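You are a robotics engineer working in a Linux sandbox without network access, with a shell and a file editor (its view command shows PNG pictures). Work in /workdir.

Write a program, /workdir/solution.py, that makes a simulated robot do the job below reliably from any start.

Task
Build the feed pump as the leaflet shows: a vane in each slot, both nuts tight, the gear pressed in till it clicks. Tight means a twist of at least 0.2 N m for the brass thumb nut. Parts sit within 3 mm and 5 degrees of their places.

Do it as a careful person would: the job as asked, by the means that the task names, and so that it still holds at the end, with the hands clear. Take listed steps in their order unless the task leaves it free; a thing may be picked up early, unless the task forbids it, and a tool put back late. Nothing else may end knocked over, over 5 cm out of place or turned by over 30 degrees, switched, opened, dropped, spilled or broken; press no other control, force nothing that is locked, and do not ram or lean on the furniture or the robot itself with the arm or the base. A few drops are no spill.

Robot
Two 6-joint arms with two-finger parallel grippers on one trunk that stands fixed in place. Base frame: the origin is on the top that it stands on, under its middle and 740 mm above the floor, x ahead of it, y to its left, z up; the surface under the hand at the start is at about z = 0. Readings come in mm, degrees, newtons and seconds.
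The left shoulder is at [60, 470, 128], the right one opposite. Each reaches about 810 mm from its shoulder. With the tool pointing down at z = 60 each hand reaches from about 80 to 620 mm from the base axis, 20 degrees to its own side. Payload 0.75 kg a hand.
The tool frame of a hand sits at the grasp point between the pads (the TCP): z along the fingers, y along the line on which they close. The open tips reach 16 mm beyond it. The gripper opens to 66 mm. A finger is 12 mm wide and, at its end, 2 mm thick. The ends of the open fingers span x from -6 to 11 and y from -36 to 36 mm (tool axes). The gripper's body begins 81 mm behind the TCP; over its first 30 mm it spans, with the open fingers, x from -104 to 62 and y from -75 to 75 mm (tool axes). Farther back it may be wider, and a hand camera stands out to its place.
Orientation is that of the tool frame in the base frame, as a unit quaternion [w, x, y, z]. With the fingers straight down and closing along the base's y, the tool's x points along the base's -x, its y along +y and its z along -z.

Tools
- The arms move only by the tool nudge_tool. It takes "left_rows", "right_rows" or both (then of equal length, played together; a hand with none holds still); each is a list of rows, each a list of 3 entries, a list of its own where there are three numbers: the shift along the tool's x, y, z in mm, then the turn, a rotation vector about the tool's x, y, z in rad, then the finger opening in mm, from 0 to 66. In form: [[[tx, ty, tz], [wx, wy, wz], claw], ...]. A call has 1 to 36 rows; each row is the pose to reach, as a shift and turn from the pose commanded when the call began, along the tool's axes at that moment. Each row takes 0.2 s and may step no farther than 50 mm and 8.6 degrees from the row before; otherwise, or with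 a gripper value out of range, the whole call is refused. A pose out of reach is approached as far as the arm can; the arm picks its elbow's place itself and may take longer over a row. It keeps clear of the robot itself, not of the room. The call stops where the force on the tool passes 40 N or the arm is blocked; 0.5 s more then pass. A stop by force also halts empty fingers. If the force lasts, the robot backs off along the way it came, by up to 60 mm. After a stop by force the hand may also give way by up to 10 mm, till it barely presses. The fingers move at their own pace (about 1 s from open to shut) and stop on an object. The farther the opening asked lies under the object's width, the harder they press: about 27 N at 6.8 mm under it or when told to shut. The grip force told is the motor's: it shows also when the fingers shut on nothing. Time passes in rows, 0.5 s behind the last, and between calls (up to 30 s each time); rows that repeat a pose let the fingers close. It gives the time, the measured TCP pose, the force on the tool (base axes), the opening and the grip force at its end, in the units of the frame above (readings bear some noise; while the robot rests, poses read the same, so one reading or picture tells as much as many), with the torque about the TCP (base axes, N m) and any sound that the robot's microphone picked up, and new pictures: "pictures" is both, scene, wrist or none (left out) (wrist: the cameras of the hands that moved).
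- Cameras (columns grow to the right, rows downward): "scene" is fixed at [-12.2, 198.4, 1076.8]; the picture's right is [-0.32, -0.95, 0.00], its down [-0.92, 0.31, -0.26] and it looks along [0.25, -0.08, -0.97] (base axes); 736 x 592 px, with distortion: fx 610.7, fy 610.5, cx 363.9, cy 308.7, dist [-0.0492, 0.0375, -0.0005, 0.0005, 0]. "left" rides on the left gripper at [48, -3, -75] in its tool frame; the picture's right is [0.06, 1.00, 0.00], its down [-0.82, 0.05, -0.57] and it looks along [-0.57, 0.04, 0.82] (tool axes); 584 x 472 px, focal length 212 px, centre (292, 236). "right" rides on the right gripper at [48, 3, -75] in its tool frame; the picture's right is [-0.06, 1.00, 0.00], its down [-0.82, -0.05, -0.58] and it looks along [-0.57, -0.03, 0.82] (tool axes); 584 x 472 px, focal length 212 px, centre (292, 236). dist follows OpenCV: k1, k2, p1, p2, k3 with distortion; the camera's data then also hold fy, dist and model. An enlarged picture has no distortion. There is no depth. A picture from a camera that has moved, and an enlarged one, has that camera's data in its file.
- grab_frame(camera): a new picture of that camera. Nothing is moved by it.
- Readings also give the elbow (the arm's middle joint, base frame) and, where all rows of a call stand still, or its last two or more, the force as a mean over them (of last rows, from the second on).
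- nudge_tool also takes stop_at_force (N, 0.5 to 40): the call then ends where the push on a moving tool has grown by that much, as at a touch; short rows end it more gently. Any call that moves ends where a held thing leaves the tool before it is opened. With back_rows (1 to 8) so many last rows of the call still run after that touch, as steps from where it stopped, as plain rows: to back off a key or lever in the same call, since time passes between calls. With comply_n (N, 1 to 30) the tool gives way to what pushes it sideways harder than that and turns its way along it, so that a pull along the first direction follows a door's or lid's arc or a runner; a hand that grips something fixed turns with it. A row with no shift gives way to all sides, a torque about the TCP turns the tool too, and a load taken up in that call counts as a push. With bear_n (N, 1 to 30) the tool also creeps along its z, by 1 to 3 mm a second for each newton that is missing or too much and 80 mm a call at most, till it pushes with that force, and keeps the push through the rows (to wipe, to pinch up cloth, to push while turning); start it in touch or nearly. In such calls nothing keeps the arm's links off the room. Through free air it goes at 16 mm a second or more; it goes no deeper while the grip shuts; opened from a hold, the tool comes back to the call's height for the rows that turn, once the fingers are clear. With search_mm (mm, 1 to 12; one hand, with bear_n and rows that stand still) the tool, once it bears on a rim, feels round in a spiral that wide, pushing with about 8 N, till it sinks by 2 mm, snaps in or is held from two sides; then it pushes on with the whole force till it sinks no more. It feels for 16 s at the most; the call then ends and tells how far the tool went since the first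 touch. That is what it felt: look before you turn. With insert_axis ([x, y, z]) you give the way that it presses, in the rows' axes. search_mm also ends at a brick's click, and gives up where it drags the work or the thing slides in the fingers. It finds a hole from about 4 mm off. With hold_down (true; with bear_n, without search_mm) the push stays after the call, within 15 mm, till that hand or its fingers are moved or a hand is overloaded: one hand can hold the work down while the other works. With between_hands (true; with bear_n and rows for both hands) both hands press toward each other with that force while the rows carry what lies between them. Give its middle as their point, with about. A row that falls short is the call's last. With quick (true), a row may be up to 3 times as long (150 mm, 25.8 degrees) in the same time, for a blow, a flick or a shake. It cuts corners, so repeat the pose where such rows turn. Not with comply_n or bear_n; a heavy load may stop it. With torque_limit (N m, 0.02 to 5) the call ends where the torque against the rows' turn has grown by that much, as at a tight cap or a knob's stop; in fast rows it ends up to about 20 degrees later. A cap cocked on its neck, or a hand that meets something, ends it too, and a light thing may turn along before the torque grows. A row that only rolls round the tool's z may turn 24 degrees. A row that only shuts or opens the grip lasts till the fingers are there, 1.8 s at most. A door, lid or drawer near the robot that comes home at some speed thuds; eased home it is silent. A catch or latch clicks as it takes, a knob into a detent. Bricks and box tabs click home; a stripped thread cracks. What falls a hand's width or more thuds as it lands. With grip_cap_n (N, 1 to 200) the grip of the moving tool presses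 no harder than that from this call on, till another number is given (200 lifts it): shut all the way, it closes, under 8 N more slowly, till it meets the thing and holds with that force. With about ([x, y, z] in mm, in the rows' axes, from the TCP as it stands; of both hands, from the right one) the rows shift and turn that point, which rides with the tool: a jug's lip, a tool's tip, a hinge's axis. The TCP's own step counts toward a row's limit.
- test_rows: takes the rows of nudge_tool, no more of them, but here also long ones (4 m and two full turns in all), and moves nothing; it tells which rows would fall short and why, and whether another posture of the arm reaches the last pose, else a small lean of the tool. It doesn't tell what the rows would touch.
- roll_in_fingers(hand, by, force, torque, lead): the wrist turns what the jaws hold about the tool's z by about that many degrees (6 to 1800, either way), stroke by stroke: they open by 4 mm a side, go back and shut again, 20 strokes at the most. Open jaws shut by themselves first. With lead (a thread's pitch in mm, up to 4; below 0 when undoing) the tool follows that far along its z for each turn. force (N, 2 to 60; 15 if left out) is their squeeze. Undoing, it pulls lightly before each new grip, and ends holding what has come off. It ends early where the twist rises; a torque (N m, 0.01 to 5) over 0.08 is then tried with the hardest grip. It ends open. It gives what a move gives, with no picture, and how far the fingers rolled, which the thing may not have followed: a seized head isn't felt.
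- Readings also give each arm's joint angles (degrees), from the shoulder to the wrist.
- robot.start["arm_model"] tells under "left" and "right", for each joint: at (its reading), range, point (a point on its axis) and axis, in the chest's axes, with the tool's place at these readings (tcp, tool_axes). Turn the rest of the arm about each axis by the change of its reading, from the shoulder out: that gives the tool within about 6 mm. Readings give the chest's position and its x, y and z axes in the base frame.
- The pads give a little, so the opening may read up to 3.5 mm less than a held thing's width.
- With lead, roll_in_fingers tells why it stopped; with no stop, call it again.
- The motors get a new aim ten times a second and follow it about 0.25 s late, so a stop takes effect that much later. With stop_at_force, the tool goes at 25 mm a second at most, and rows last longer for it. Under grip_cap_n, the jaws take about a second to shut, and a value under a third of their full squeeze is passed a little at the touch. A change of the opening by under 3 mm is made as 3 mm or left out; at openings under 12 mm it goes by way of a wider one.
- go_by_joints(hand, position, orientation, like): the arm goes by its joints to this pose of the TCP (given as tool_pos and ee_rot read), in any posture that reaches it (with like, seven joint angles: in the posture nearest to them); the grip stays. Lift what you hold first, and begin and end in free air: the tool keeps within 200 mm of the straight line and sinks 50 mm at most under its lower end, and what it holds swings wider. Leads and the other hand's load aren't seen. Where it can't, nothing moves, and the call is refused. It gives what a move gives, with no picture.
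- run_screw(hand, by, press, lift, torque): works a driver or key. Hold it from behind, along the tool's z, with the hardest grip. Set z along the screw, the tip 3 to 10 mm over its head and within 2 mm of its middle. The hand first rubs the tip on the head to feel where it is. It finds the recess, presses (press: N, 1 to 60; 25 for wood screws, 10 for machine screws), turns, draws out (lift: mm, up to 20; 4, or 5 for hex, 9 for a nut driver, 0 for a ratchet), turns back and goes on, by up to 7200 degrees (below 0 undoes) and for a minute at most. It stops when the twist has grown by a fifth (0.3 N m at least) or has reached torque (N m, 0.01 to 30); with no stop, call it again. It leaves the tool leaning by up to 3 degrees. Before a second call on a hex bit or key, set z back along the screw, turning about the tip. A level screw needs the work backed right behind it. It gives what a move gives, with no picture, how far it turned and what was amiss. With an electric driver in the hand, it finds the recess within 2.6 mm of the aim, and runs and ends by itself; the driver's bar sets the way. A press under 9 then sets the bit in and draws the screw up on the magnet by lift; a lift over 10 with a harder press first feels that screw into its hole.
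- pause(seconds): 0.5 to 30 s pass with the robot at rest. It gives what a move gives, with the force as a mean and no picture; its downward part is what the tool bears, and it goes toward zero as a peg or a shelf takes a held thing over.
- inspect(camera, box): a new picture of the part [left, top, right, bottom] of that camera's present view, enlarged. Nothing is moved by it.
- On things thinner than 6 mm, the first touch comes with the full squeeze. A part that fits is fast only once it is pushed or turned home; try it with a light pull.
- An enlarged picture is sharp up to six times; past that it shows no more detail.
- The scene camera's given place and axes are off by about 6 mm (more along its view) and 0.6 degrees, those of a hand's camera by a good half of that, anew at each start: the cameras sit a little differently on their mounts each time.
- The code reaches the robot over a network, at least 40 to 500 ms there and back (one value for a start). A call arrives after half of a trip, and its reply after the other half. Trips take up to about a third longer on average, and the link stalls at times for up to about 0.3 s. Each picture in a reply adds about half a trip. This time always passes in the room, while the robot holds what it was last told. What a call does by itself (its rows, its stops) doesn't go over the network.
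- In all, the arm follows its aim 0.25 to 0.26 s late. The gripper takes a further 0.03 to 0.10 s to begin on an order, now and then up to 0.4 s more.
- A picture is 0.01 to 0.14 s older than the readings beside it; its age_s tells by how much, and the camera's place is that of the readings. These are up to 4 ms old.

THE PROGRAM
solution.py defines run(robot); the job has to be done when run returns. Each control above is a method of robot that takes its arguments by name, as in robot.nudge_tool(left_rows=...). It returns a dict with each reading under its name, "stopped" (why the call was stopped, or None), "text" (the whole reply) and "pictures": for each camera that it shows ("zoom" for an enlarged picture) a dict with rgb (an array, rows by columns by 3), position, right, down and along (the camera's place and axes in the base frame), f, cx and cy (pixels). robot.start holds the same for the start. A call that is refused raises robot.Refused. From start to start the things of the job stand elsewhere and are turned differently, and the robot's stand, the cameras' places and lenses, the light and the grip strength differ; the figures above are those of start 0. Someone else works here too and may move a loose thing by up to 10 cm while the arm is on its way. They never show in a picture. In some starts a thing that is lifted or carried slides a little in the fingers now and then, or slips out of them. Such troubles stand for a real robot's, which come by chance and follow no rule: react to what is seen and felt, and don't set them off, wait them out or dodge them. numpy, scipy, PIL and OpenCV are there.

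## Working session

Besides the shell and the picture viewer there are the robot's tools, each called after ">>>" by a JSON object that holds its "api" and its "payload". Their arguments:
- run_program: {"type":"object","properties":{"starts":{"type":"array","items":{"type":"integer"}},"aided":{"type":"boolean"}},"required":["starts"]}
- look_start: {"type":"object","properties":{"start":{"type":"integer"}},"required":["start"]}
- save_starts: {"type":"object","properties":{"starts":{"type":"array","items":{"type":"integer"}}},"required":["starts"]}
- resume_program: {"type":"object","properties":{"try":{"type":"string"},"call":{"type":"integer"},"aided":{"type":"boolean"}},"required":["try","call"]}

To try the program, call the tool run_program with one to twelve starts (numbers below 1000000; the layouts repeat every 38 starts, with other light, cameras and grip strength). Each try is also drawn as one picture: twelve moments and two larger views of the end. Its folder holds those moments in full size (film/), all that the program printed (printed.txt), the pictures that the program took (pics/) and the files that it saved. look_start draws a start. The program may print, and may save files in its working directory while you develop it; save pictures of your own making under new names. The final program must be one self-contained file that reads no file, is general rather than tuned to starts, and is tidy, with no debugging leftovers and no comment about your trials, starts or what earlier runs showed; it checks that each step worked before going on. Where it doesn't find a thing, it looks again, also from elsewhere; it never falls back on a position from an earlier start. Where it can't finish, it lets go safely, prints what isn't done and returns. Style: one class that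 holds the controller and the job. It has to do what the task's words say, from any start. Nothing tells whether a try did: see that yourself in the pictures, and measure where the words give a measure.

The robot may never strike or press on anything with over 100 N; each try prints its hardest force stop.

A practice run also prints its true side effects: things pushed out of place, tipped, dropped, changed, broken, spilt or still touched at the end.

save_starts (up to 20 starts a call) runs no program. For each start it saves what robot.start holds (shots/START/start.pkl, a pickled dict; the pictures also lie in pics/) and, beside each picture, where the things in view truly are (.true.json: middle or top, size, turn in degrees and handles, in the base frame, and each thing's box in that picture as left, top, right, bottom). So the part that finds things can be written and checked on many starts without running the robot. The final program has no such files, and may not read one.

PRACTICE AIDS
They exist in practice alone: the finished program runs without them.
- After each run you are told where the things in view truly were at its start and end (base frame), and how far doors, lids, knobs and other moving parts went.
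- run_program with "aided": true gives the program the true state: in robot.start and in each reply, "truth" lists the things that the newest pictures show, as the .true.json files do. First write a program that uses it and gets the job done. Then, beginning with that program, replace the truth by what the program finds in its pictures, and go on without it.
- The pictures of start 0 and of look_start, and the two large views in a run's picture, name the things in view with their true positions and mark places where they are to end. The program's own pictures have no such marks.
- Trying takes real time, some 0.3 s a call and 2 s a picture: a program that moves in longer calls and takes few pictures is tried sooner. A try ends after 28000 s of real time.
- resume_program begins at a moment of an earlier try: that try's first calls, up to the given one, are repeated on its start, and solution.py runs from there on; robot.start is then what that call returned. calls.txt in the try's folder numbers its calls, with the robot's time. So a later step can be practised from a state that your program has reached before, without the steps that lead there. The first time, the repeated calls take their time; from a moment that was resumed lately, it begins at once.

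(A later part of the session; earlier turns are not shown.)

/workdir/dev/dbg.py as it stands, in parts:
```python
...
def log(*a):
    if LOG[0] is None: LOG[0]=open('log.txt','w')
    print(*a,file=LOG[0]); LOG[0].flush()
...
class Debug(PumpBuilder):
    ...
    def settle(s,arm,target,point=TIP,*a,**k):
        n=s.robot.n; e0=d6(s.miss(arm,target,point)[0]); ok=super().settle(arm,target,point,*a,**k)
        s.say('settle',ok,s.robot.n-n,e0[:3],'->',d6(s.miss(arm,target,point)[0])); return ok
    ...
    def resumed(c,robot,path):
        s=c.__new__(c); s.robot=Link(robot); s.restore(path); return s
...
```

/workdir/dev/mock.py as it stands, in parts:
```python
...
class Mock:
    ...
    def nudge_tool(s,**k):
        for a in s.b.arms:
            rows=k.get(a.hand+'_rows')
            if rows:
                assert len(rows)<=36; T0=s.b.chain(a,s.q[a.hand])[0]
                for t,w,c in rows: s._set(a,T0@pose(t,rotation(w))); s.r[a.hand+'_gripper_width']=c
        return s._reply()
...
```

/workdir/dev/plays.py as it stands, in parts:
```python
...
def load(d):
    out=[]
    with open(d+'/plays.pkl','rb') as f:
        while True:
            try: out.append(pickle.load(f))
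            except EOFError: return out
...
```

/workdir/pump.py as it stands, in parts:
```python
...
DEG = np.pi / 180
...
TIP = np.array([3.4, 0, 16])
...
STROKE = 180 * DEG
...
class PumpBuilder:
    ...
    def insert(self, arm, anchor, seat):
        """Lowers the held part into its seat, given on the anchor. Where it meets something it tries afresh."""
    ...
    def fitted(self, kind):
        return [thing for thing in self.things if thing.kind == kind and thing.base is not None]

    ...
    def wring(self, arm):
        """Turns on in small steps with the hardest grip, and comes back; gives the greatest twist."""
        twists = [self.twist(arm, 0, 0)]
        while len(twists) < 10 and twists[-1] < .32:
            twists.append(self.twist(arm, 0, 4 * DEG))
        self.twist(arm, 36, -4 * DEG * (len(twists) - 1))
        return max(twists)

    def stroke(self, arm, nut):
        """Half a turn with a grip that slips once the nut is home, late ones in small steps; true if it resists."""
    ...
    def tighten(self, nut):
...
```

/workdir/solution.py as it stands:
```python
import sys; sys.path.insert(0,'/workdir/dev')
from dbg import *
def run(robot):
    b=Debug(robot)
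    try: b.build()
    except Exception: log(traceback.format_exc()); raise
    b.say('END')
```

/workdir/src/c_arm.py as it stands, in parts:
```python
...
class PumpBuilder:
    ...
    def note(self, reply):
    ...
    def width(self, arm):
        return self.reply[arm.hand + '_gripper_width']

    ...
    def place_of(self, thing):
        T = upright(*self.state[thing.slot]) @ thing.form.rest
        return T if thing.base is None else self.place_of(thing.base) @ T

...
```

```bash
cd /workdir; grep -E "CHECKPOINT|STEP" runs/040_start115/log.txt | sed -n 23,28p; python -c "
import json,glob
print([t for t in json.load(open(glob.glob('shots/1/pics/*scene.true.json')[0]))['things'] if 'nut' in t['name']][0])"; cat dev/exp_twist.py | head -30; head -3 runs/040_start115/calls.txt
```

```text
[398 t709 r552] CHECKPOINT 12
[398 t709 r552] STEP fit_part nut
[427 t755 r600] CHECKPOINT 13
[427 t755 r600] STEP tighten
[608 t1125 r1302] CHECKPOINT 14
[611 t1130 r1304] STEP tighten
{'name': 'brass thumb nut', 'centre': [408.0, 3.0, 8.0], 'size': [26.0, 26.0, 15.0], 'yaw': -41.0, 'tilt': 0, 'foot_top_z': [0.0, 15.0], 'box': [430, 278, 447, 295]}
import sys; sys.path.insert(0,'/workdir/dev')
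from dbg import *
CP='/workdir/runs/032_start95/cp_10.pkl'
def twist(b,arm,rows,**k):
    r=b.note(b.robot.nudge_tool(**{arm.hand+'_rows':[[[0,0,0],[0,0,float(a*DEG)],float(o)] for a,o in rows]},**k))
    arm.aim=arm.aim+np.eye(6)[5]*rows[-1][0]*DEG; arm.opening=rows[-1][1]
    return r
def run(robot):
    b=Debug.resumed(robot,CP); b.note(robot.start)
    nut=b.fitted('nut')[-1]
    arm,yaw=b.best_approach(lambda arm,yaw:max(b.pose_cost(arm,b.nut_grasp(b.place_of(nut),yaw-back*DEG),40,nut,20,1.3) for back in (0,65,130,192)))
    grasp=lambda h=0,y=0:raised(b.nut_grasp(b.place_of(nut),yaw+y),h)
    b.travel(arm,grasp(30)); b.confirm(arm,b.block); b.sight(arm,nut); arm.opening=36
    b.glide(arm,grasp(16),8); b.settle(arm,grasp(16),within=(1,3,DEG)); b.lower(arm,grasp(-4),7,2.5); b.settle(arm,grasp(-4),within=(.6,1,.8*DEG),free=False)
    h=arm.hand
    def show(tag):
        c=carry(b.tool(arm),(0,0,16))-carry(b.place_of(nut),(0,0,0))
        b.say(tag,'tq',b.reply[h+'_wrist_torque'],'f',b.reply[h+'_ft_force'],'w',b.width(arm),'g',b.reply[h+'_grasp_force'],'lag',((arm.aim-arm.joints)/DEG).round(2),'axis',c.round(1))
    show('start'); b.say(arm.joints/DEG); b.true_things('nut','block')
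    for k in range(16):
        twist(b,arm,[(0,23.3)]+[(24*i,23.3) for i in range(1,9)]); show(f'stroke {k}')
        tq=abs(b.reply[h+'_wrist_torque'][2])
        twist(b,arm,[(0,34)]+[(-24*i,34) for i in range(1,9)]); show('   back')
        if k%2 or tq>.09: b.true_things('nut','block')
        if tq>.09 and k>7: break
    twist(b,arm,[(0,0)]); show('hard')
    for k in range(24):
        twist(b,arm,[(1 if k<12 else 3,0)]); show(f'fine {k}')
        if k%4==3: b.true_things('nut','block')
    twist(b,arm,[(-3,0)]); show('unload'); twist(b,arm,[(0,40)]); show('open')
1 0.9 s go_by_joints
2 5.7 s nudge_tool
3 6.8 s go_by_joints
```

```bash
cd /workdir; cat > dev/exp_wring.py <<'E'
import sys; sys.path.insert(0,'/workdir/dev')
from dbg import *
CP='/workdir/runs/040_start115/cp_13.pkl'
class X(Debug):
    def truth(s,arm,tag):
        s.robot.grab_frame(camera=arm.hand); T=s.robot.truth; c=s.place_of(s.nut)[:2,3]
        n=min((t for t in T if 'nut' in t['name']),key=lambda t:np.linalg.norm(c-t['centre'][:2])); b=[t for t in T if 'block' in t['name']]
        log('T',tag,'nut-block',round((n['yaw']-b[0]['yaw'])%360) if b else None,'nut',n['yaw'],n['centre'],'block',b and (b[0]['yaw'],b[0]['centre'][:2]),'w',s.width(arm))
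    def rows(s,arm,angles,opening,**k):
        r=s.note(s.robot.nudge_tool(**{arm.hand+'_rows':[[[0,0,0],[0,0,float(a*DEG)],float(opening)] for a in angles]},**k))
        arm.aim=arm.aim-np.eye(6)[5]*angles[-1]*DEG*np.sign(arm.axes[5,2]); arm.opening=opening
        if r['stopped']: arm.aim=arm.joints; arm.in_step=False
        return round(100*r[arm.hand+'_wrist_torque'][2])
    def run_down(s,arm,nut,grasp):
        s.nut=nut; centre=lambda: s.settle(arm,grasp,(0,0,TIP[2]),(.8,1.5,1.5*DEG),4,False)
        while True:
            centre()
            if s.stroke(arm,nut) and nut.turned>10*STROKE: break
        s.truth(arm,'light')
        centre(); s.rows(arm,[0],0); s.rows(arm,[-10,-20,-20,-20],0); s.truth(arm,'loosened')
        for k in range(16):
            t=s.rows(arm,[2.5]*3,0); s.truth(arm,f'fine {k} tq {t}')
        s.rows(arm,[0],36); s.rows(arm,[-20]*3,36); s.truth(arm,'open')
        for k in range(3):
            centre(); t=s.wring(arm); s.truth(arm,f'wring {t}')
        for name,angles,k in [('medium',[8,16,24,32,32,32],{})]*3+[('fast',[23,46,46,46],{})]*3+[('quick',[25,50,50,50],dict(quick=True))]*2:
            centre(); s.rows(arm,[0],0); t=s.rows(arm,angles,0,**k); s.rows(arm,[0],36); s.rows(arm,np.linspace(0,-angles[-1],4)[1:].tolist()+[-angles[-1]]*2,36); s.truth(arm,f'{name} {t}')
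        raise SystemExit
def run(robot):
    b=X.resumed(robot,CP); b.note(robot.start)
    try: b.tighten(b.fitted('nut')[-1])
    except SystemExit: pass
E
cp dev/exp_wring.py solution.py; python dev/names.py exp_wring
```

```text
(no output)
```

>>> {"api": "resume_program", "payload": {"try": "040_start115", "call": 427, "aided": true}}

```text
start 115: the program ran to its end; ended at 1047 s after 174 calls; force stops 0; side effects: none; picture: runs/041_start115/film.png
truly, at the start (base frame, mm): feed pump block middle [300.0, 100.0, 41.0], turned -90.0 degrees; bronze wear plate middle [393.0, 257.0, 15.0], turned -91.0 degrees; pump liner middle [248.0, 299.0, 10.0], turned -87.0 degrees; pump rotor middle [437.0, 132.0, 20.0], turned 56.0 degrees; pump vane middle [434.0, -129.0, 10.0], turned -114.0 degrees; pump vane middle [163.0, -78.0, 10.0], turned -10.0 degrees; pump vane middle [215.0, 9.0, 10.0], turned 50.0 degrees; pump cover middle [139.0, 159.0, 5.0], turned 141.0 degrees; brass thumb nut middle [408.0, 3.0, 8.0], turned -41.0 degrees; brass thumb nut middle [233.0, -48.0, 8.0], turned -77.0 degrees; drive gear middle [381.0, 64.0, 21.0], turned -170.0 degrees; shaft rack middle [370.0, -100.0, 13.0], turned -90.0 degrees; vane rack middle [290.0, -100.0, 6.0], turned -90.0 degrees; plate rest middle [393.0, 257.0, 6.0], turned -91.0 degrees; leaflet middle [597.0, 129.0, 133.0], turned -86.0 degrees
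truly, at the end (base frame, mm): feed pump block middle [310.0, 101.0, 41.0], turned -97.0 degrees; bronze wear plate middle [310.0, 101.0, 35.0], turned -97.0 degrees; pump liner middle [310.0, 100.0, 47.0], turned -97.0 degrees; pump rotor middle [310.0, 104.0, 37.0], turned 83.0 degrees; pump cover middle [310.0, 101.0, 62.0], turned -97.0 degrees; brass thumb nut middle [408.0, 3.0, 8.0], turned -41.0 degrees; brass thumb nut middle [314.0, 138.0, 74.0], turned -82.0 degrees; drive gear middle [381.0, 64.0, 21.0], turned -170.0 degrees; plate rest middle [393.0, 257.0, 6.0], turned -91.0 degrees; vane rack middle [290.0, -100.0, 6.0], turned -90.0 degrees; shaft rack middle [370.0, -100.0, 13.0], turned -90.0 degrees; scrap tray middle [275.0, -515.0, 13.0], turned -90.0 degrees; leaflet middle [597.0, 129.0, 133.0], turned -86.0 degrees; sooty nozzle middle [275.0, -700.0, 121.0], turned -90.0 degrees; leaflet middle [569.0, -700.0, 133.0], turned -90.0 degrees
```

```bash
cd /workdir; grep -E "^T|STOP" runs/041*/log.txt | cut -c1-150
```

```text
T light nut-block 42 nut -48.0 [300.0, 137.0, 74.0] block (-90.0, [300.0, 100.0]) w 35.9
T loosened nut-block 62 nut -28.0 [300.0, 137.0, 75.0] block (-90.0, [300.0, 100.0]) w 24.7
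T fine 0 tq 4 nut-block 60 nut -30.0 [300.0, 137.0, 75.0] block (-90.0, [300.0, 100.0]) w 24.7
T fine 1 tq 4 nut-block 57 nut -33.0 [300.0, 137.0, 75.0] block (-90.0, [300.0, 100.0]) w 24.7
T fine 2 tq 3 nut-block 55 nut -35.0 [300.0, 137.0, 75.0] block (-90.0, [300.0, 100.0]) w 24.7
T fine 3 tq 3 nut-block 52 nut -38.0 [300.0, 137.0, 75.0] block (-90.0, [300.0, 100.0]) w 24.7
T fine 4 tq 1 nut-block 50 nut -40.0 [300.0, 137.0, 75.0] block (-90.0, [300.0, 100.0]) w 24.7
T fine 5 tq 8 nut-block 48 nut -42.0 [300.0, 137.0, 75.0] block (-90.0, [300.0, 100.0]) w 24.7
T fine 6 tq 4 nut-block 45 nut -45.0 [300.0, 137.0, 75.0] block (-90.0, [300.0, 100.0]) w 24.7
T fine 7 tq 9 nut-block 43 nut -47.0 [300.0, 137.0, 75.0] block (-90.0, [300.0, 100.0]) w 24.7
T fine 8 tq 9 nut-block 41 nut -49.0 [300.0, 137.0, 74.0] block (-90.0, [300.0, 100.0]) w 24.7
T fine 9 tq 7 nut-block 38 nut -52.0 [300.0, 137.0, 74.0] block (-90.0, [300.0, 100.0]) w 24.7
T fine 10 tq 13 nut-block 36 nut -54.0 [300.0, 137.0, 74.0] block (-90.0, [300.0, 100.0]) w 24.7
T fine 11 tq 17 nut-block 33 nut -57.0 [300.0, 137.0, 74.0] block (-90.0, [300.0, 100.0]) w 24.7
T fine 12 tq 15 nut-block 31 nut -59.0 [300.0, 137.0, 74.0] block (-90.0, [300.0, 100.0]) w 24.7
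T fine 13 tq 19 nut-block 30 nut -60.0 [300.0, 137.0, 74.0] block (-90.0, [300.0, 100.0]) w 24.7
T fine 14 tq 25 nut-block 29 nut -61.0 [300.0, 137.0, 74.0] block (-90.0, [300.0, 100.0]) w 24.7
T fine 15 tq 24 nut-block 27 nut -63.0 [300.0, 137.0, 74.0] block (-90.0, [300.0, 100.0]) w 24.7
T open nut-block 27 nut -63.0 [300.0, 137.0, 74.0] block (-90.0, [300.0, 100.0]) w 35.6
T wring 0.2 nut-block 25 nut -65.0 [300.0, 137.0, 74.0] block (-90.0, [300.0, 100.0]) w 35.6
T wring 0.23 nut-block 22 nut -68.0 [300.0, 137.0, 74.0] block (-90.0, [300.0, 100.0]) w 36.4
T wring 0.2 nut-block 21 nut -69.0 [300.0, 137.0, 74.0] block (-90.0, [300.0, 100.0]) w 35.6
T medium 23 nut-block 21 nut -70.0 [301.0, 137.0, 74.0] block (-91.0, [300.0, 100.0]) w 36.1
T medium 22 nut-block 20 nut -71.0 [301.0, 137.0, 74.0] block (-91.0, [301.0, 100.0]) w 36.1
T medium 22 nut-block 20 nut -71.0 [301.0, 137.0, 74.0] block (-91.0, [301.0, 100.0]) w 36.1
T fast 14 nut-block 20 nut -73.0 [305.0, 136.0, 74.0] block (-93.0, [303.0, 99.0]) w 35.6
T fast 13 nut-block 18 nut -75.0 [306.0, 136.0, 74.0] block (-93.0, [304.0, 100.0]) w 35.9
T fast 22 nut-block 15 nut -80.0 [309.0, 136.0, 74.0] block (-95.0, [306.0, 99.0]) w 35.9
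T quick 2 nut-block 15 nut -82.0 [314.0, 134.0, 74.0] block (-97.0, [309.0, 98.0]) w 35.9
   STOP 597 nudge_tool stopped in row 4 (left hand): the held thing left the tool; the commanded pose is now the measured one
T quick 2 nut-block 15 nut -82.0 [314.0, 138.0, 74.0] block (-97.0, [310.0, 101.0]) w 35.9
```

```bash
cd /workdir && wc -l src/*.py && cat src/f_job.py
```

```text
  301 src/a_geometry.py
  295 src/b_vision.py
  527 src/c_arm.py
  204 src/d_survey.py
  158 src/e_plan.py
  385 src/f_job.py
 1870 total

    # ------------------------------------------------------------ handling

    def confirm(self, arm, thing):
        """Sights a thing, or gives it up for lost."""
        if not self.sight(arm, thing):
            self.unsettle(thing, 4, 8 * DEG)
            if not self.sight(arm, thing):
                self.forget(thing)
                raise Trouble(f'the {thing.kind} is not where it was')

    def look_at_block(self, arm, height, roll):
        """Takes the empty hand over the block; false if there is no room for that."""
        place = self.place_of(self.block)[:3, 3]
        around, distance = self.bearing(arm, place)
        for back in (0, 40, 80):
            T = self.polar_pose(arm, around, distance - back, height) @ upright(yaw=roll)
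            if self.solve_loosely(arm, T) is not None and self.crowding(T, hand_points(OPEN)) < 1:
                self.travel(arm, T)
                return True
        return False

    def study_block(self, arm):
        """Views from several sides calibrate the arm where it is to build."""
        if self.look_at_block(arm, 185, 0):
            self.confirm(arm, self.block)
        for roll in (-110, 0, 110):
            if self.look_at_block(arm, 128, roll * DEG):
                self.sight(arm, self.block)
        arm.knows_block = True

    def pick(self, thing, pick):
        """Takes a part. Till the fingers hold it, the grasp counts among those that failed."""
        arm = pick.arm

        def grasp(height=0):
            return backed_off(self.place_of(thing) @ inverse(pick.grip), height)

        top, tips = (points[:, 2] for points in (carry(self.place_of(thing), thing.form.corners),
                                                 carry(grasp(), TIP_CORNERS)))
        clear = top.max() + 9 - tips.min()
        self.unsettle(thing, 1.5, 3 * DEG)
        arm.failures.append(grasp())
        arm.opening = OPEN
        self.travel(arm, grasp(clear + 50))
        self.confirm(arm, thing)
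        arm.opening = pick.opening
        self.glide(arm, grasp(clear), 12)
        self.confirm(arm, thing)
        self.settle(arm, grasp(clear), within=(1, 3, 1.5 * DEG))
        if self.lag(arm, grasp(clear)) < 5 and self.lower(arm, grasp(), 7, 2.5):
            self.settle(arm, grasp(), within=(.8, 1, 1.2 * DEG), tries=4, free=False)
        # Fingers that are to go right down to the table and stop a little early have most likely met it.
        lag = self.lag(arm, grasp())
        table = lag if tips.min() < 2 and 2 < lag < 7.5 else 0
        if np.linalg.norm(self.miss(arm, grasp(table), TIP)[0][:3]) < 3.5:
            self.set_fingers(arm, 0)
        if abs(self.width(arm) - pick.width + .8) > 2.2:
            self.forget(thing)
            self.set_fingers(arm, pick.opening)
            raise Trouble(f'the fingers did not get hold of the {thing.kind}')
        # The jaws square the part up; only its place along their faces stays as it was.
        offset = difference(pick.grip, inverse(self.tool(arm)) @ raised(self.place_of(thing), table))
        arm.held, arm.held_width = thing, self.width(arm)
        arm.grip = arm.grasped = displaced(pick.grip, offset * (1, 0, 1, 0, 1, 0))
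        self.sight_held(arm, GRASP_ERRORS, [0])
        arm.grasped = arm.grip
        arm.failures.pop()
        self.glide(arm, backed_off(self.tool(arm), 20), 8)

    def let_go(self, arm, margin):
        self.play(arm, [self.aim_for(arm, arm.joints)] * 2)
        arm.held = None
        self.set_fingers(arm, self.width(arm) + margin)

    def withdraw(self, arm):
        """Takes the hand up, and opens it there if it is empty."""
        stations = self.above(arm, arm.joints)
        if stations:
            self.drive(arm, stations, 15)
        if arm.held is None and arm.opening < OPEN:
            self.set_fingers(arm, OPEN)

    def set_down(self, arm, place):
        """Lowers the held part onto the table at this pose; it will be looked for again there."""
        thing = arm.held

        def goal(height):
            points = carry(place, thing.form.corners)
            tips = carry(place @ inverse(arm.grip), TIP_CORNERS)
            return raised(place, height + max(-points[:, 2].min(), -2 - tips[:, 2].min())) @ inverse(arm.grip)

        self.travel(arm, goal(35))
        self.sight_held(arm)
        self.lower(arm, goal(10), 10, 2)
        self.settle(arm, goal(10), arm.grip[:3, 3], (3, 3, 1 * DEG), 2, False)
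        self.lower(arm, goal(-8), 4, 0)
        self.let_go(arm, 12)
        thing.moves += 1
        self.forget(thing, place[:3, 3])
        self.withdraw(arm)

    def set_aside(self, arm):
        """Frees a hand that cannot go on with its part."""
        self.costs, T, thing = {}, self.tool(arm), arm.held
        pick = Record(arm=arm, grip=arm.grip, lean=np.arctan2(-T[2, 0], -T[2, 2]), width=arm.held_width)
        if (T @ arm.grip)[2, 2] > .8:
            pick.lean = np.arctan2(-arm.grip[0, 2], -arm.grip[2, 2])
        options = [(cost + rank, place) for rank, spot in enumerate(self.free_spots(thing, arm, thing.form.size + 45))
                   for cost, place in self.set_downs(thing, pick, 0, spot)[:1]]
        if not options:
            raise LookupError(f'there is no place to put the {thing.kind} down')
        self.set_down(arm, min(options, key=lambda option: option[0])[1])

    def dip(self, arm, entry):
        """Lines the held part up over the pose at which it enters, and lowers it a little way in.

        The shoulder alone does that where its arc is steep enough; the other joints then stay put.
        """
        foot, joints = arm.grip[:3, 3], self.solve(arm, entry, arm.joints)
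        if joints is None:
            raise Trouble('the seat is out of reach')
        T, jacobian = self.true_chain(arm, joints)
        rate = (lever(T[:3, :3] @ foot) @ jacobian)[:3, 1]
        swing, slope, hover = np.eye(6)[1] / rate[2], rate[:2] / rate[2], raised(entry, 4)
        if np.hypot(*slope) > .25:
            swing, slope = None, (0, 0)
        else:
            hover = self.true_chain(arm, joints + 4 * swing)[0]
        self.settle(arm, hover, foot, (.4, 2, .7 * DEG), free=False, slope=slope)
        return self.lower(arm, raised(entry, -6), 7, 1.8, swing)

    def leeway(self, anchor, seat):
        """The shift from a seat to the middle of the room round it: a slot is longer where the liner is far."""
        if anchor is self.block:
            return np.zeros(3)
        outward = np.r_[seat[:2, 3], 0] / SLOT_RADIUS
        return outward * SLOT_PLAY * min(1, 1 + upright(yaw=self.state[anchor.slot[3]])[0, :3] @ outward)

    def insert(self, arm, anchor, seat):
        """Lowers the held part into its seat, given on the anchor. Where it meets something it tries afresh."""
        thing, handling = arm.held, HANDLING[arm.held.kind]

        def goal(height, shift=0):
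            place = pose(self.leeway(anchor, seat) * (height >= handling.entry)) @ raised(seat, height)
            return self.place_of(anchor) @ place @ inverse(arm.grip) @ pose((shift, 0, 0))

        views = [goal(handling.entry + 40) @ pose((0, y, 0)) for y in ((-90, 90) if thing.form.size > 50 else (0,))]
        self.travel(arm, min(views, key=lambda T: self.crowding(T, self.outline(arm)) + 1000 * (
            self.solve_loosely(arm, T) is None) + self.bearing(arm, T[:3, 3])[1] / 100))
        self.confirm(arm, self.block)
        for shift in (0, 0, .9, -.9, 0, 1.8, -1.8):
            self.glide(arm, goal(handling.entry + 13), 15)
            self.sight_held(arm)
            self.sight(arm, anchor)
            self.glide(arm, goal(handling.entry + 5, shift), 6, free=False)
            self.sight(arm, anchor)
            low = self.release_height(thing.kind, arm.grip)
            if self.dip(arm, goal(handling.entry, shift)) and self.lower(arm, goal(low), 14, 2.5):
                self.let_go(arm, handling.release)
                return
            self.glide(arm, raised(self.tool(arm), 8), 5, free=False)
            self.unsettle(anchor, .5, 1 * DEG)
        arm.failures.append(goal(low))
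        raise Trouble(f'the {thing.kind} does not go in')

    def is_seated(self, arm, thing, score=.45):
        """Whether a part shows in its seat; that is all it needs, unless it is a nut or the gear."""
        if thing.kind == 'vane':
            T = self.place_of(thing)
            view = self.photograph(arm, surroundings(thing.form, T, 25))
            top = carry(T, level_grid((0, 0), (4, 1), thing.form.top, 1))
            seated = sample(red_parts(view).astype(np.uint8), project(view, top)[0]).mean() > .6
        else:
            seated = self.sight(arm, thing, score)
        thing.fast = seated and thing.kind not in ('nut', 'gear')
        return seated

    def check_seated(self, arm, thing):
        """Looks whether a part is in its seat, if need be from other sides."""
        self.withdraw(arm)
        for roll in (None, 0, 80 * DEG, -80 * DEG):
            if roll is None or self.look_at_block(arm, 135, roll):
                self.sight(arm, self.block)
                if self.is_seated(arm, thing):
                    return
        self.forget(thing)
        raise Trouble(f'the {thing.kind} is not in its seat')

    # ------------------------------------------------------------ the job

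    def fitted(self, kind):
        return [thing for thing in self.things if thing.kind == kind and thing.base is not None]

    def seats(self, kind):
        """The empty places for a part, each as the thing to aim by and the pose on that."""
        handling, anchor = HANDLING[kind], self.block
        places = [upright(x, 0, handling.seat) for x in
                  {'rotor': [BORE_X], 'gear': [BORE_X], 'nut': [-STUD_X, STUD_X]}.get(kind, [0])]
        if kind == 'vane':
            anchor, = self.fitted('rotor')
            places = [upright(yaw=yaw) @ upright(SLOT_RADIUS, 0, 20) for yaw in QUARTERS]
        taken = [(inverse(self.place_of(anchor)) @ self.place_of(thing))[:2, 3] for thing in self.fitted(kind)]
        return [(anchor, place @ upright(yaw=yaw)) for place in places for yaw in handling.headings
                if all(np.linalg.norm(place[:2, 3] - other) > 10 for other in taken)]

    def enter_seat(self, thing, anchor, seat):
        """Notes a part as lying in this seat."""
        seat = inverse(self.place_of(self.block)) @ self.place_of(anchor) @ seat
        thing.base, thing.form, thing.found, thing.turned = self.block, SHAPES[thing.kind], True, 0
        self.put(thing, raised(seat, HANDLING[thing.kind].landing), .5, (3 if thing.kind == 'rotor' else .7) * DEG)

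    def search_seats(self, thing):
        """Looks whether a part that was lost over the block has dropped into a seat."""
        last_seen, tried = thing.last_seen, []
        arm = min(self.arms, key=lambda arm: self.bearing(arm, last_seen)[1])
        if self.steps_left()[0][2] == thing.kind and self.look_at_block(arm, 135, 0):
            self.confirm(arm, self.block)
            for anchor, seat in self.seats(thing.kind):
                if not any(np.allclose(seat[:3, 3], place) for place in tried):
                    tried.append(seat[:3, 3])
                    self.enter_seat(thing, anchor, seat)
                    if self.is_seated(arm, thing, .6):
                        return
                    self.forget(thing, last_seen)

    def ready(self):
        """Empties and lifts both hands, and makes sure of the block."""
        for arm in self.arms:
            self.withdraw(arm)
            if arm.held is not None:
                self.set_aside(arm)
        if not self.block.found:
            self.search(self.block)

    def fit_part(self, kind):
        """Makes the next move with a part of this kind: into its seat, or to where it can be taken better."""
        alike = next(kinds for kinds in LOOKALIKES if kind in kinds)
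        for thing in self.missing():
            if not thing.found and (thing.kind in alike or thing.last_seen is not None):
                self.search(thing)
        loose = [thing for thing in self.standing() if thing.kind == kind and thing.base is None]
        if not loose:
            return
        plan, thing = self.plan(loose, self.seats(kind))
        arm, self.snapped = plan.pick.arm, False
        if plan.spot is None and not arm.knows_block:
            self.study_block(arm)
        self.pick(thing, plan.pick)
        if plan.spot is not None:
            self.set_down(arm, plan.spot)
            return
        self.insert(arm, plan.anchor, plan.seat)
        self.enter_seat(thing, plan.anchor, plan.seat)
        self.check_seated(arm, thing)

    def best_approach(self, cost):
        """The arm and the heading of its tool with the least cost."""
        self.costs = {}
        arm, yaw = min(((arm, yaw) for arm in self.arms for yaw in ALL_ROUND), key=lambda way: cost(*way))
        if not arm.knows_block:
            self.study_block(arm)
        return arm, yaw

    def wring(self, arm):
        """Turns on in small steps with the hardest grip, and comes back; gives the greatest twist."""
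        twists = [self.twist(arm, 0, 0)]
        while len(twists) < 10 and twists[-1] < .32:
            twists.append(self.twist(arm, 0, 4 * DEG))
        self.twist(arm, 36, -4 * DEG * (len(twists) - 1))
        return max(twists)

    def stroke(self, arm, nut):
        """Half a turn with a grip that slips once the nut is home, late ones in small steps; true if it resists."""
        step, turn, resists = STROKE / (1 if nut.turned < 9.5 * STROKE else 9), 0, False
        while turn < STROKE - DEG and not resists:
            turn, nut.turned = turn + step, nut.turned + step
            resists = self.twist(arm, 22.5, step) > .095
        if self.width(arm) < 23.7:
            raise Trouble('the fingers lost the nut')
        self.twist(arm, 36, -turn)
        return resists

    def run_down(self, arm, nut, grasp):
        """Turns a nut stroke by stroke and wrings it whenever it resists; true if it is tight."""
        twists = []
        for _ in range(24):
            self.settle(arm, grasp, (0, 0, TIP[2]), (.8, 1.5, 1.5 * DEG), 4, False)
            if self.stroke(arm, nut) or nut.turned > 14 * STROKE:
                self.settle(arm, grasp, (0, 0, TIP[2]), (.8, 1.5, 1.5 * DEG), 4, False)
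                twists.append(self.wring(arm))
                if max(twists) > .3 or sum(twist > .235 for twist in twists) > 2:
                    return True
        return False

    def tighten(self, nut):
        arm, yaw = self.best_approach(lambda arm, yaw: self.turning_cost(arm, nut, yaw))
        self.travel(arm, raised(self.nut_grasp(nut, yaw), 38))
        self.confirm(arm, self.block)
        self.sight(arm, nut)
        grasp, arm.opening, tight = self.nut_grasp(nut, yaw), 38, False
        self.glide(arm, raised(grasp, 22), 8)
        self.settle(arm, raised(grasp, 22), within=(1, 3, 1 * DEG))
        try:
            tight = self.lower(arm, grasp, 7, 2.5) and self.run_down(arm, nut, grasp)
        finally:
            height, doubt = (0, .2) if tight else (HANDLING['nut'].landing / 2, 3)
            self.put(nut, upright(*self.state[nut.slot[:2]], HANDLING['nut'].seat + height), .5, DEG, doubt)
            self.unsettle(self.block, 1, 1 * DEG)
            self.set_fingers(arm, 38)
            arm.failures += [grasp] * (not tight)
        self.check_seated(arm, nut)
        nut.fast = tight

    def press_in(self, gear):
        """Pushes the gear down with the shut fingers, harder and harder till it clicks."""
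        def goal(yaw, height=0):
            return tool_down(carry(self.place_of(gear), (0, 0, gear.form.top + height)), yaw) @ pose(-TIP)

        if not self.snapped:
            arm, yaw = self.best_approach(lambda arm, yaw: self.pose_cost(arm, goal(yaw), 0, gear, 30, 1.3))
            self.travel(arm, goal(yaw, 25))
            self.confirm(arm, self.block)
            self.set_fingers(arm, 0)
            self.glide(arm, goal(yaw, 6), 8)
            self.settle(arm, goal(yaw, 6), within=(1, 2, 1.5 * DEG))
            self.lower(arm, goal(yaw, -6), 6, 0)
            for force in range(10, 35, 4):
                if self.snapped or not self.drive(arm, [arm.joints - force * self.give(arm)[0]], 5, free=False):
                    break
            self.check_seated(arm, gear)
        gear.fast = self.snapped

    def steps_left(self):
        """What remains of the leaflet, in its order: the name of each step, what does it, and to what."""
        steps = []
        for kind in HANDLING:
            fitted, fasten = self.fitted(kind), {'nut': self.tighten, 'gear': self.press_in}.get(kind)
            steps += [(f'fasten the {kind}', fasten, thing) for thing in fitted if fasten and not thing.fast]
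            steps += [(f'fit a {kind}', self.fit_part, kind)] * (KIT.count(kind) - len(fitted))
        return steps

    def attempt(self, step, *details):
        """Does a step; false if something went wrong that another attempt may mend."""
        try:
            step(*details)
        except (Trouble, self.robot.Refused) as trouble:
            print(f'Setback: {trouble}')
            for arm in self.arms:
                arm.in_step = False
            return False
        return True

    def work(self):
        tries = Counter()
        while steps := self.steps_left():
            name, step, part = steps[0]
            tries[name, len(steps)] += 1
            if tries[name, len(steps)] > ATTEMPTS:
                raise LookupError('it went wrong too often')
            if self.attempt(self.ready):
                self.attempt(step, part)

    def finish(self):
        """Leaves the hands empty and clear of the work."""
        for arm in self.arms:
            self.withdraw(arm)
            if arm.held is not None:
                self.set_aside(arm)
        for arm in self.arms:
            self.park(arm)

    def build(self):
        self.note(self.reply)
        try:
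            self.survey()
            self.work()
            print('The pump is built.')
        except LookupError as failure:
            print(f'Giving up, as {failure}. Not done: ' + ', '.join(step[0] for step in self.steps_left()))
        any(self.attempt(self.finish) for _ in range(4))


def run(robot):
    PumpBuilder(robot).build()
```

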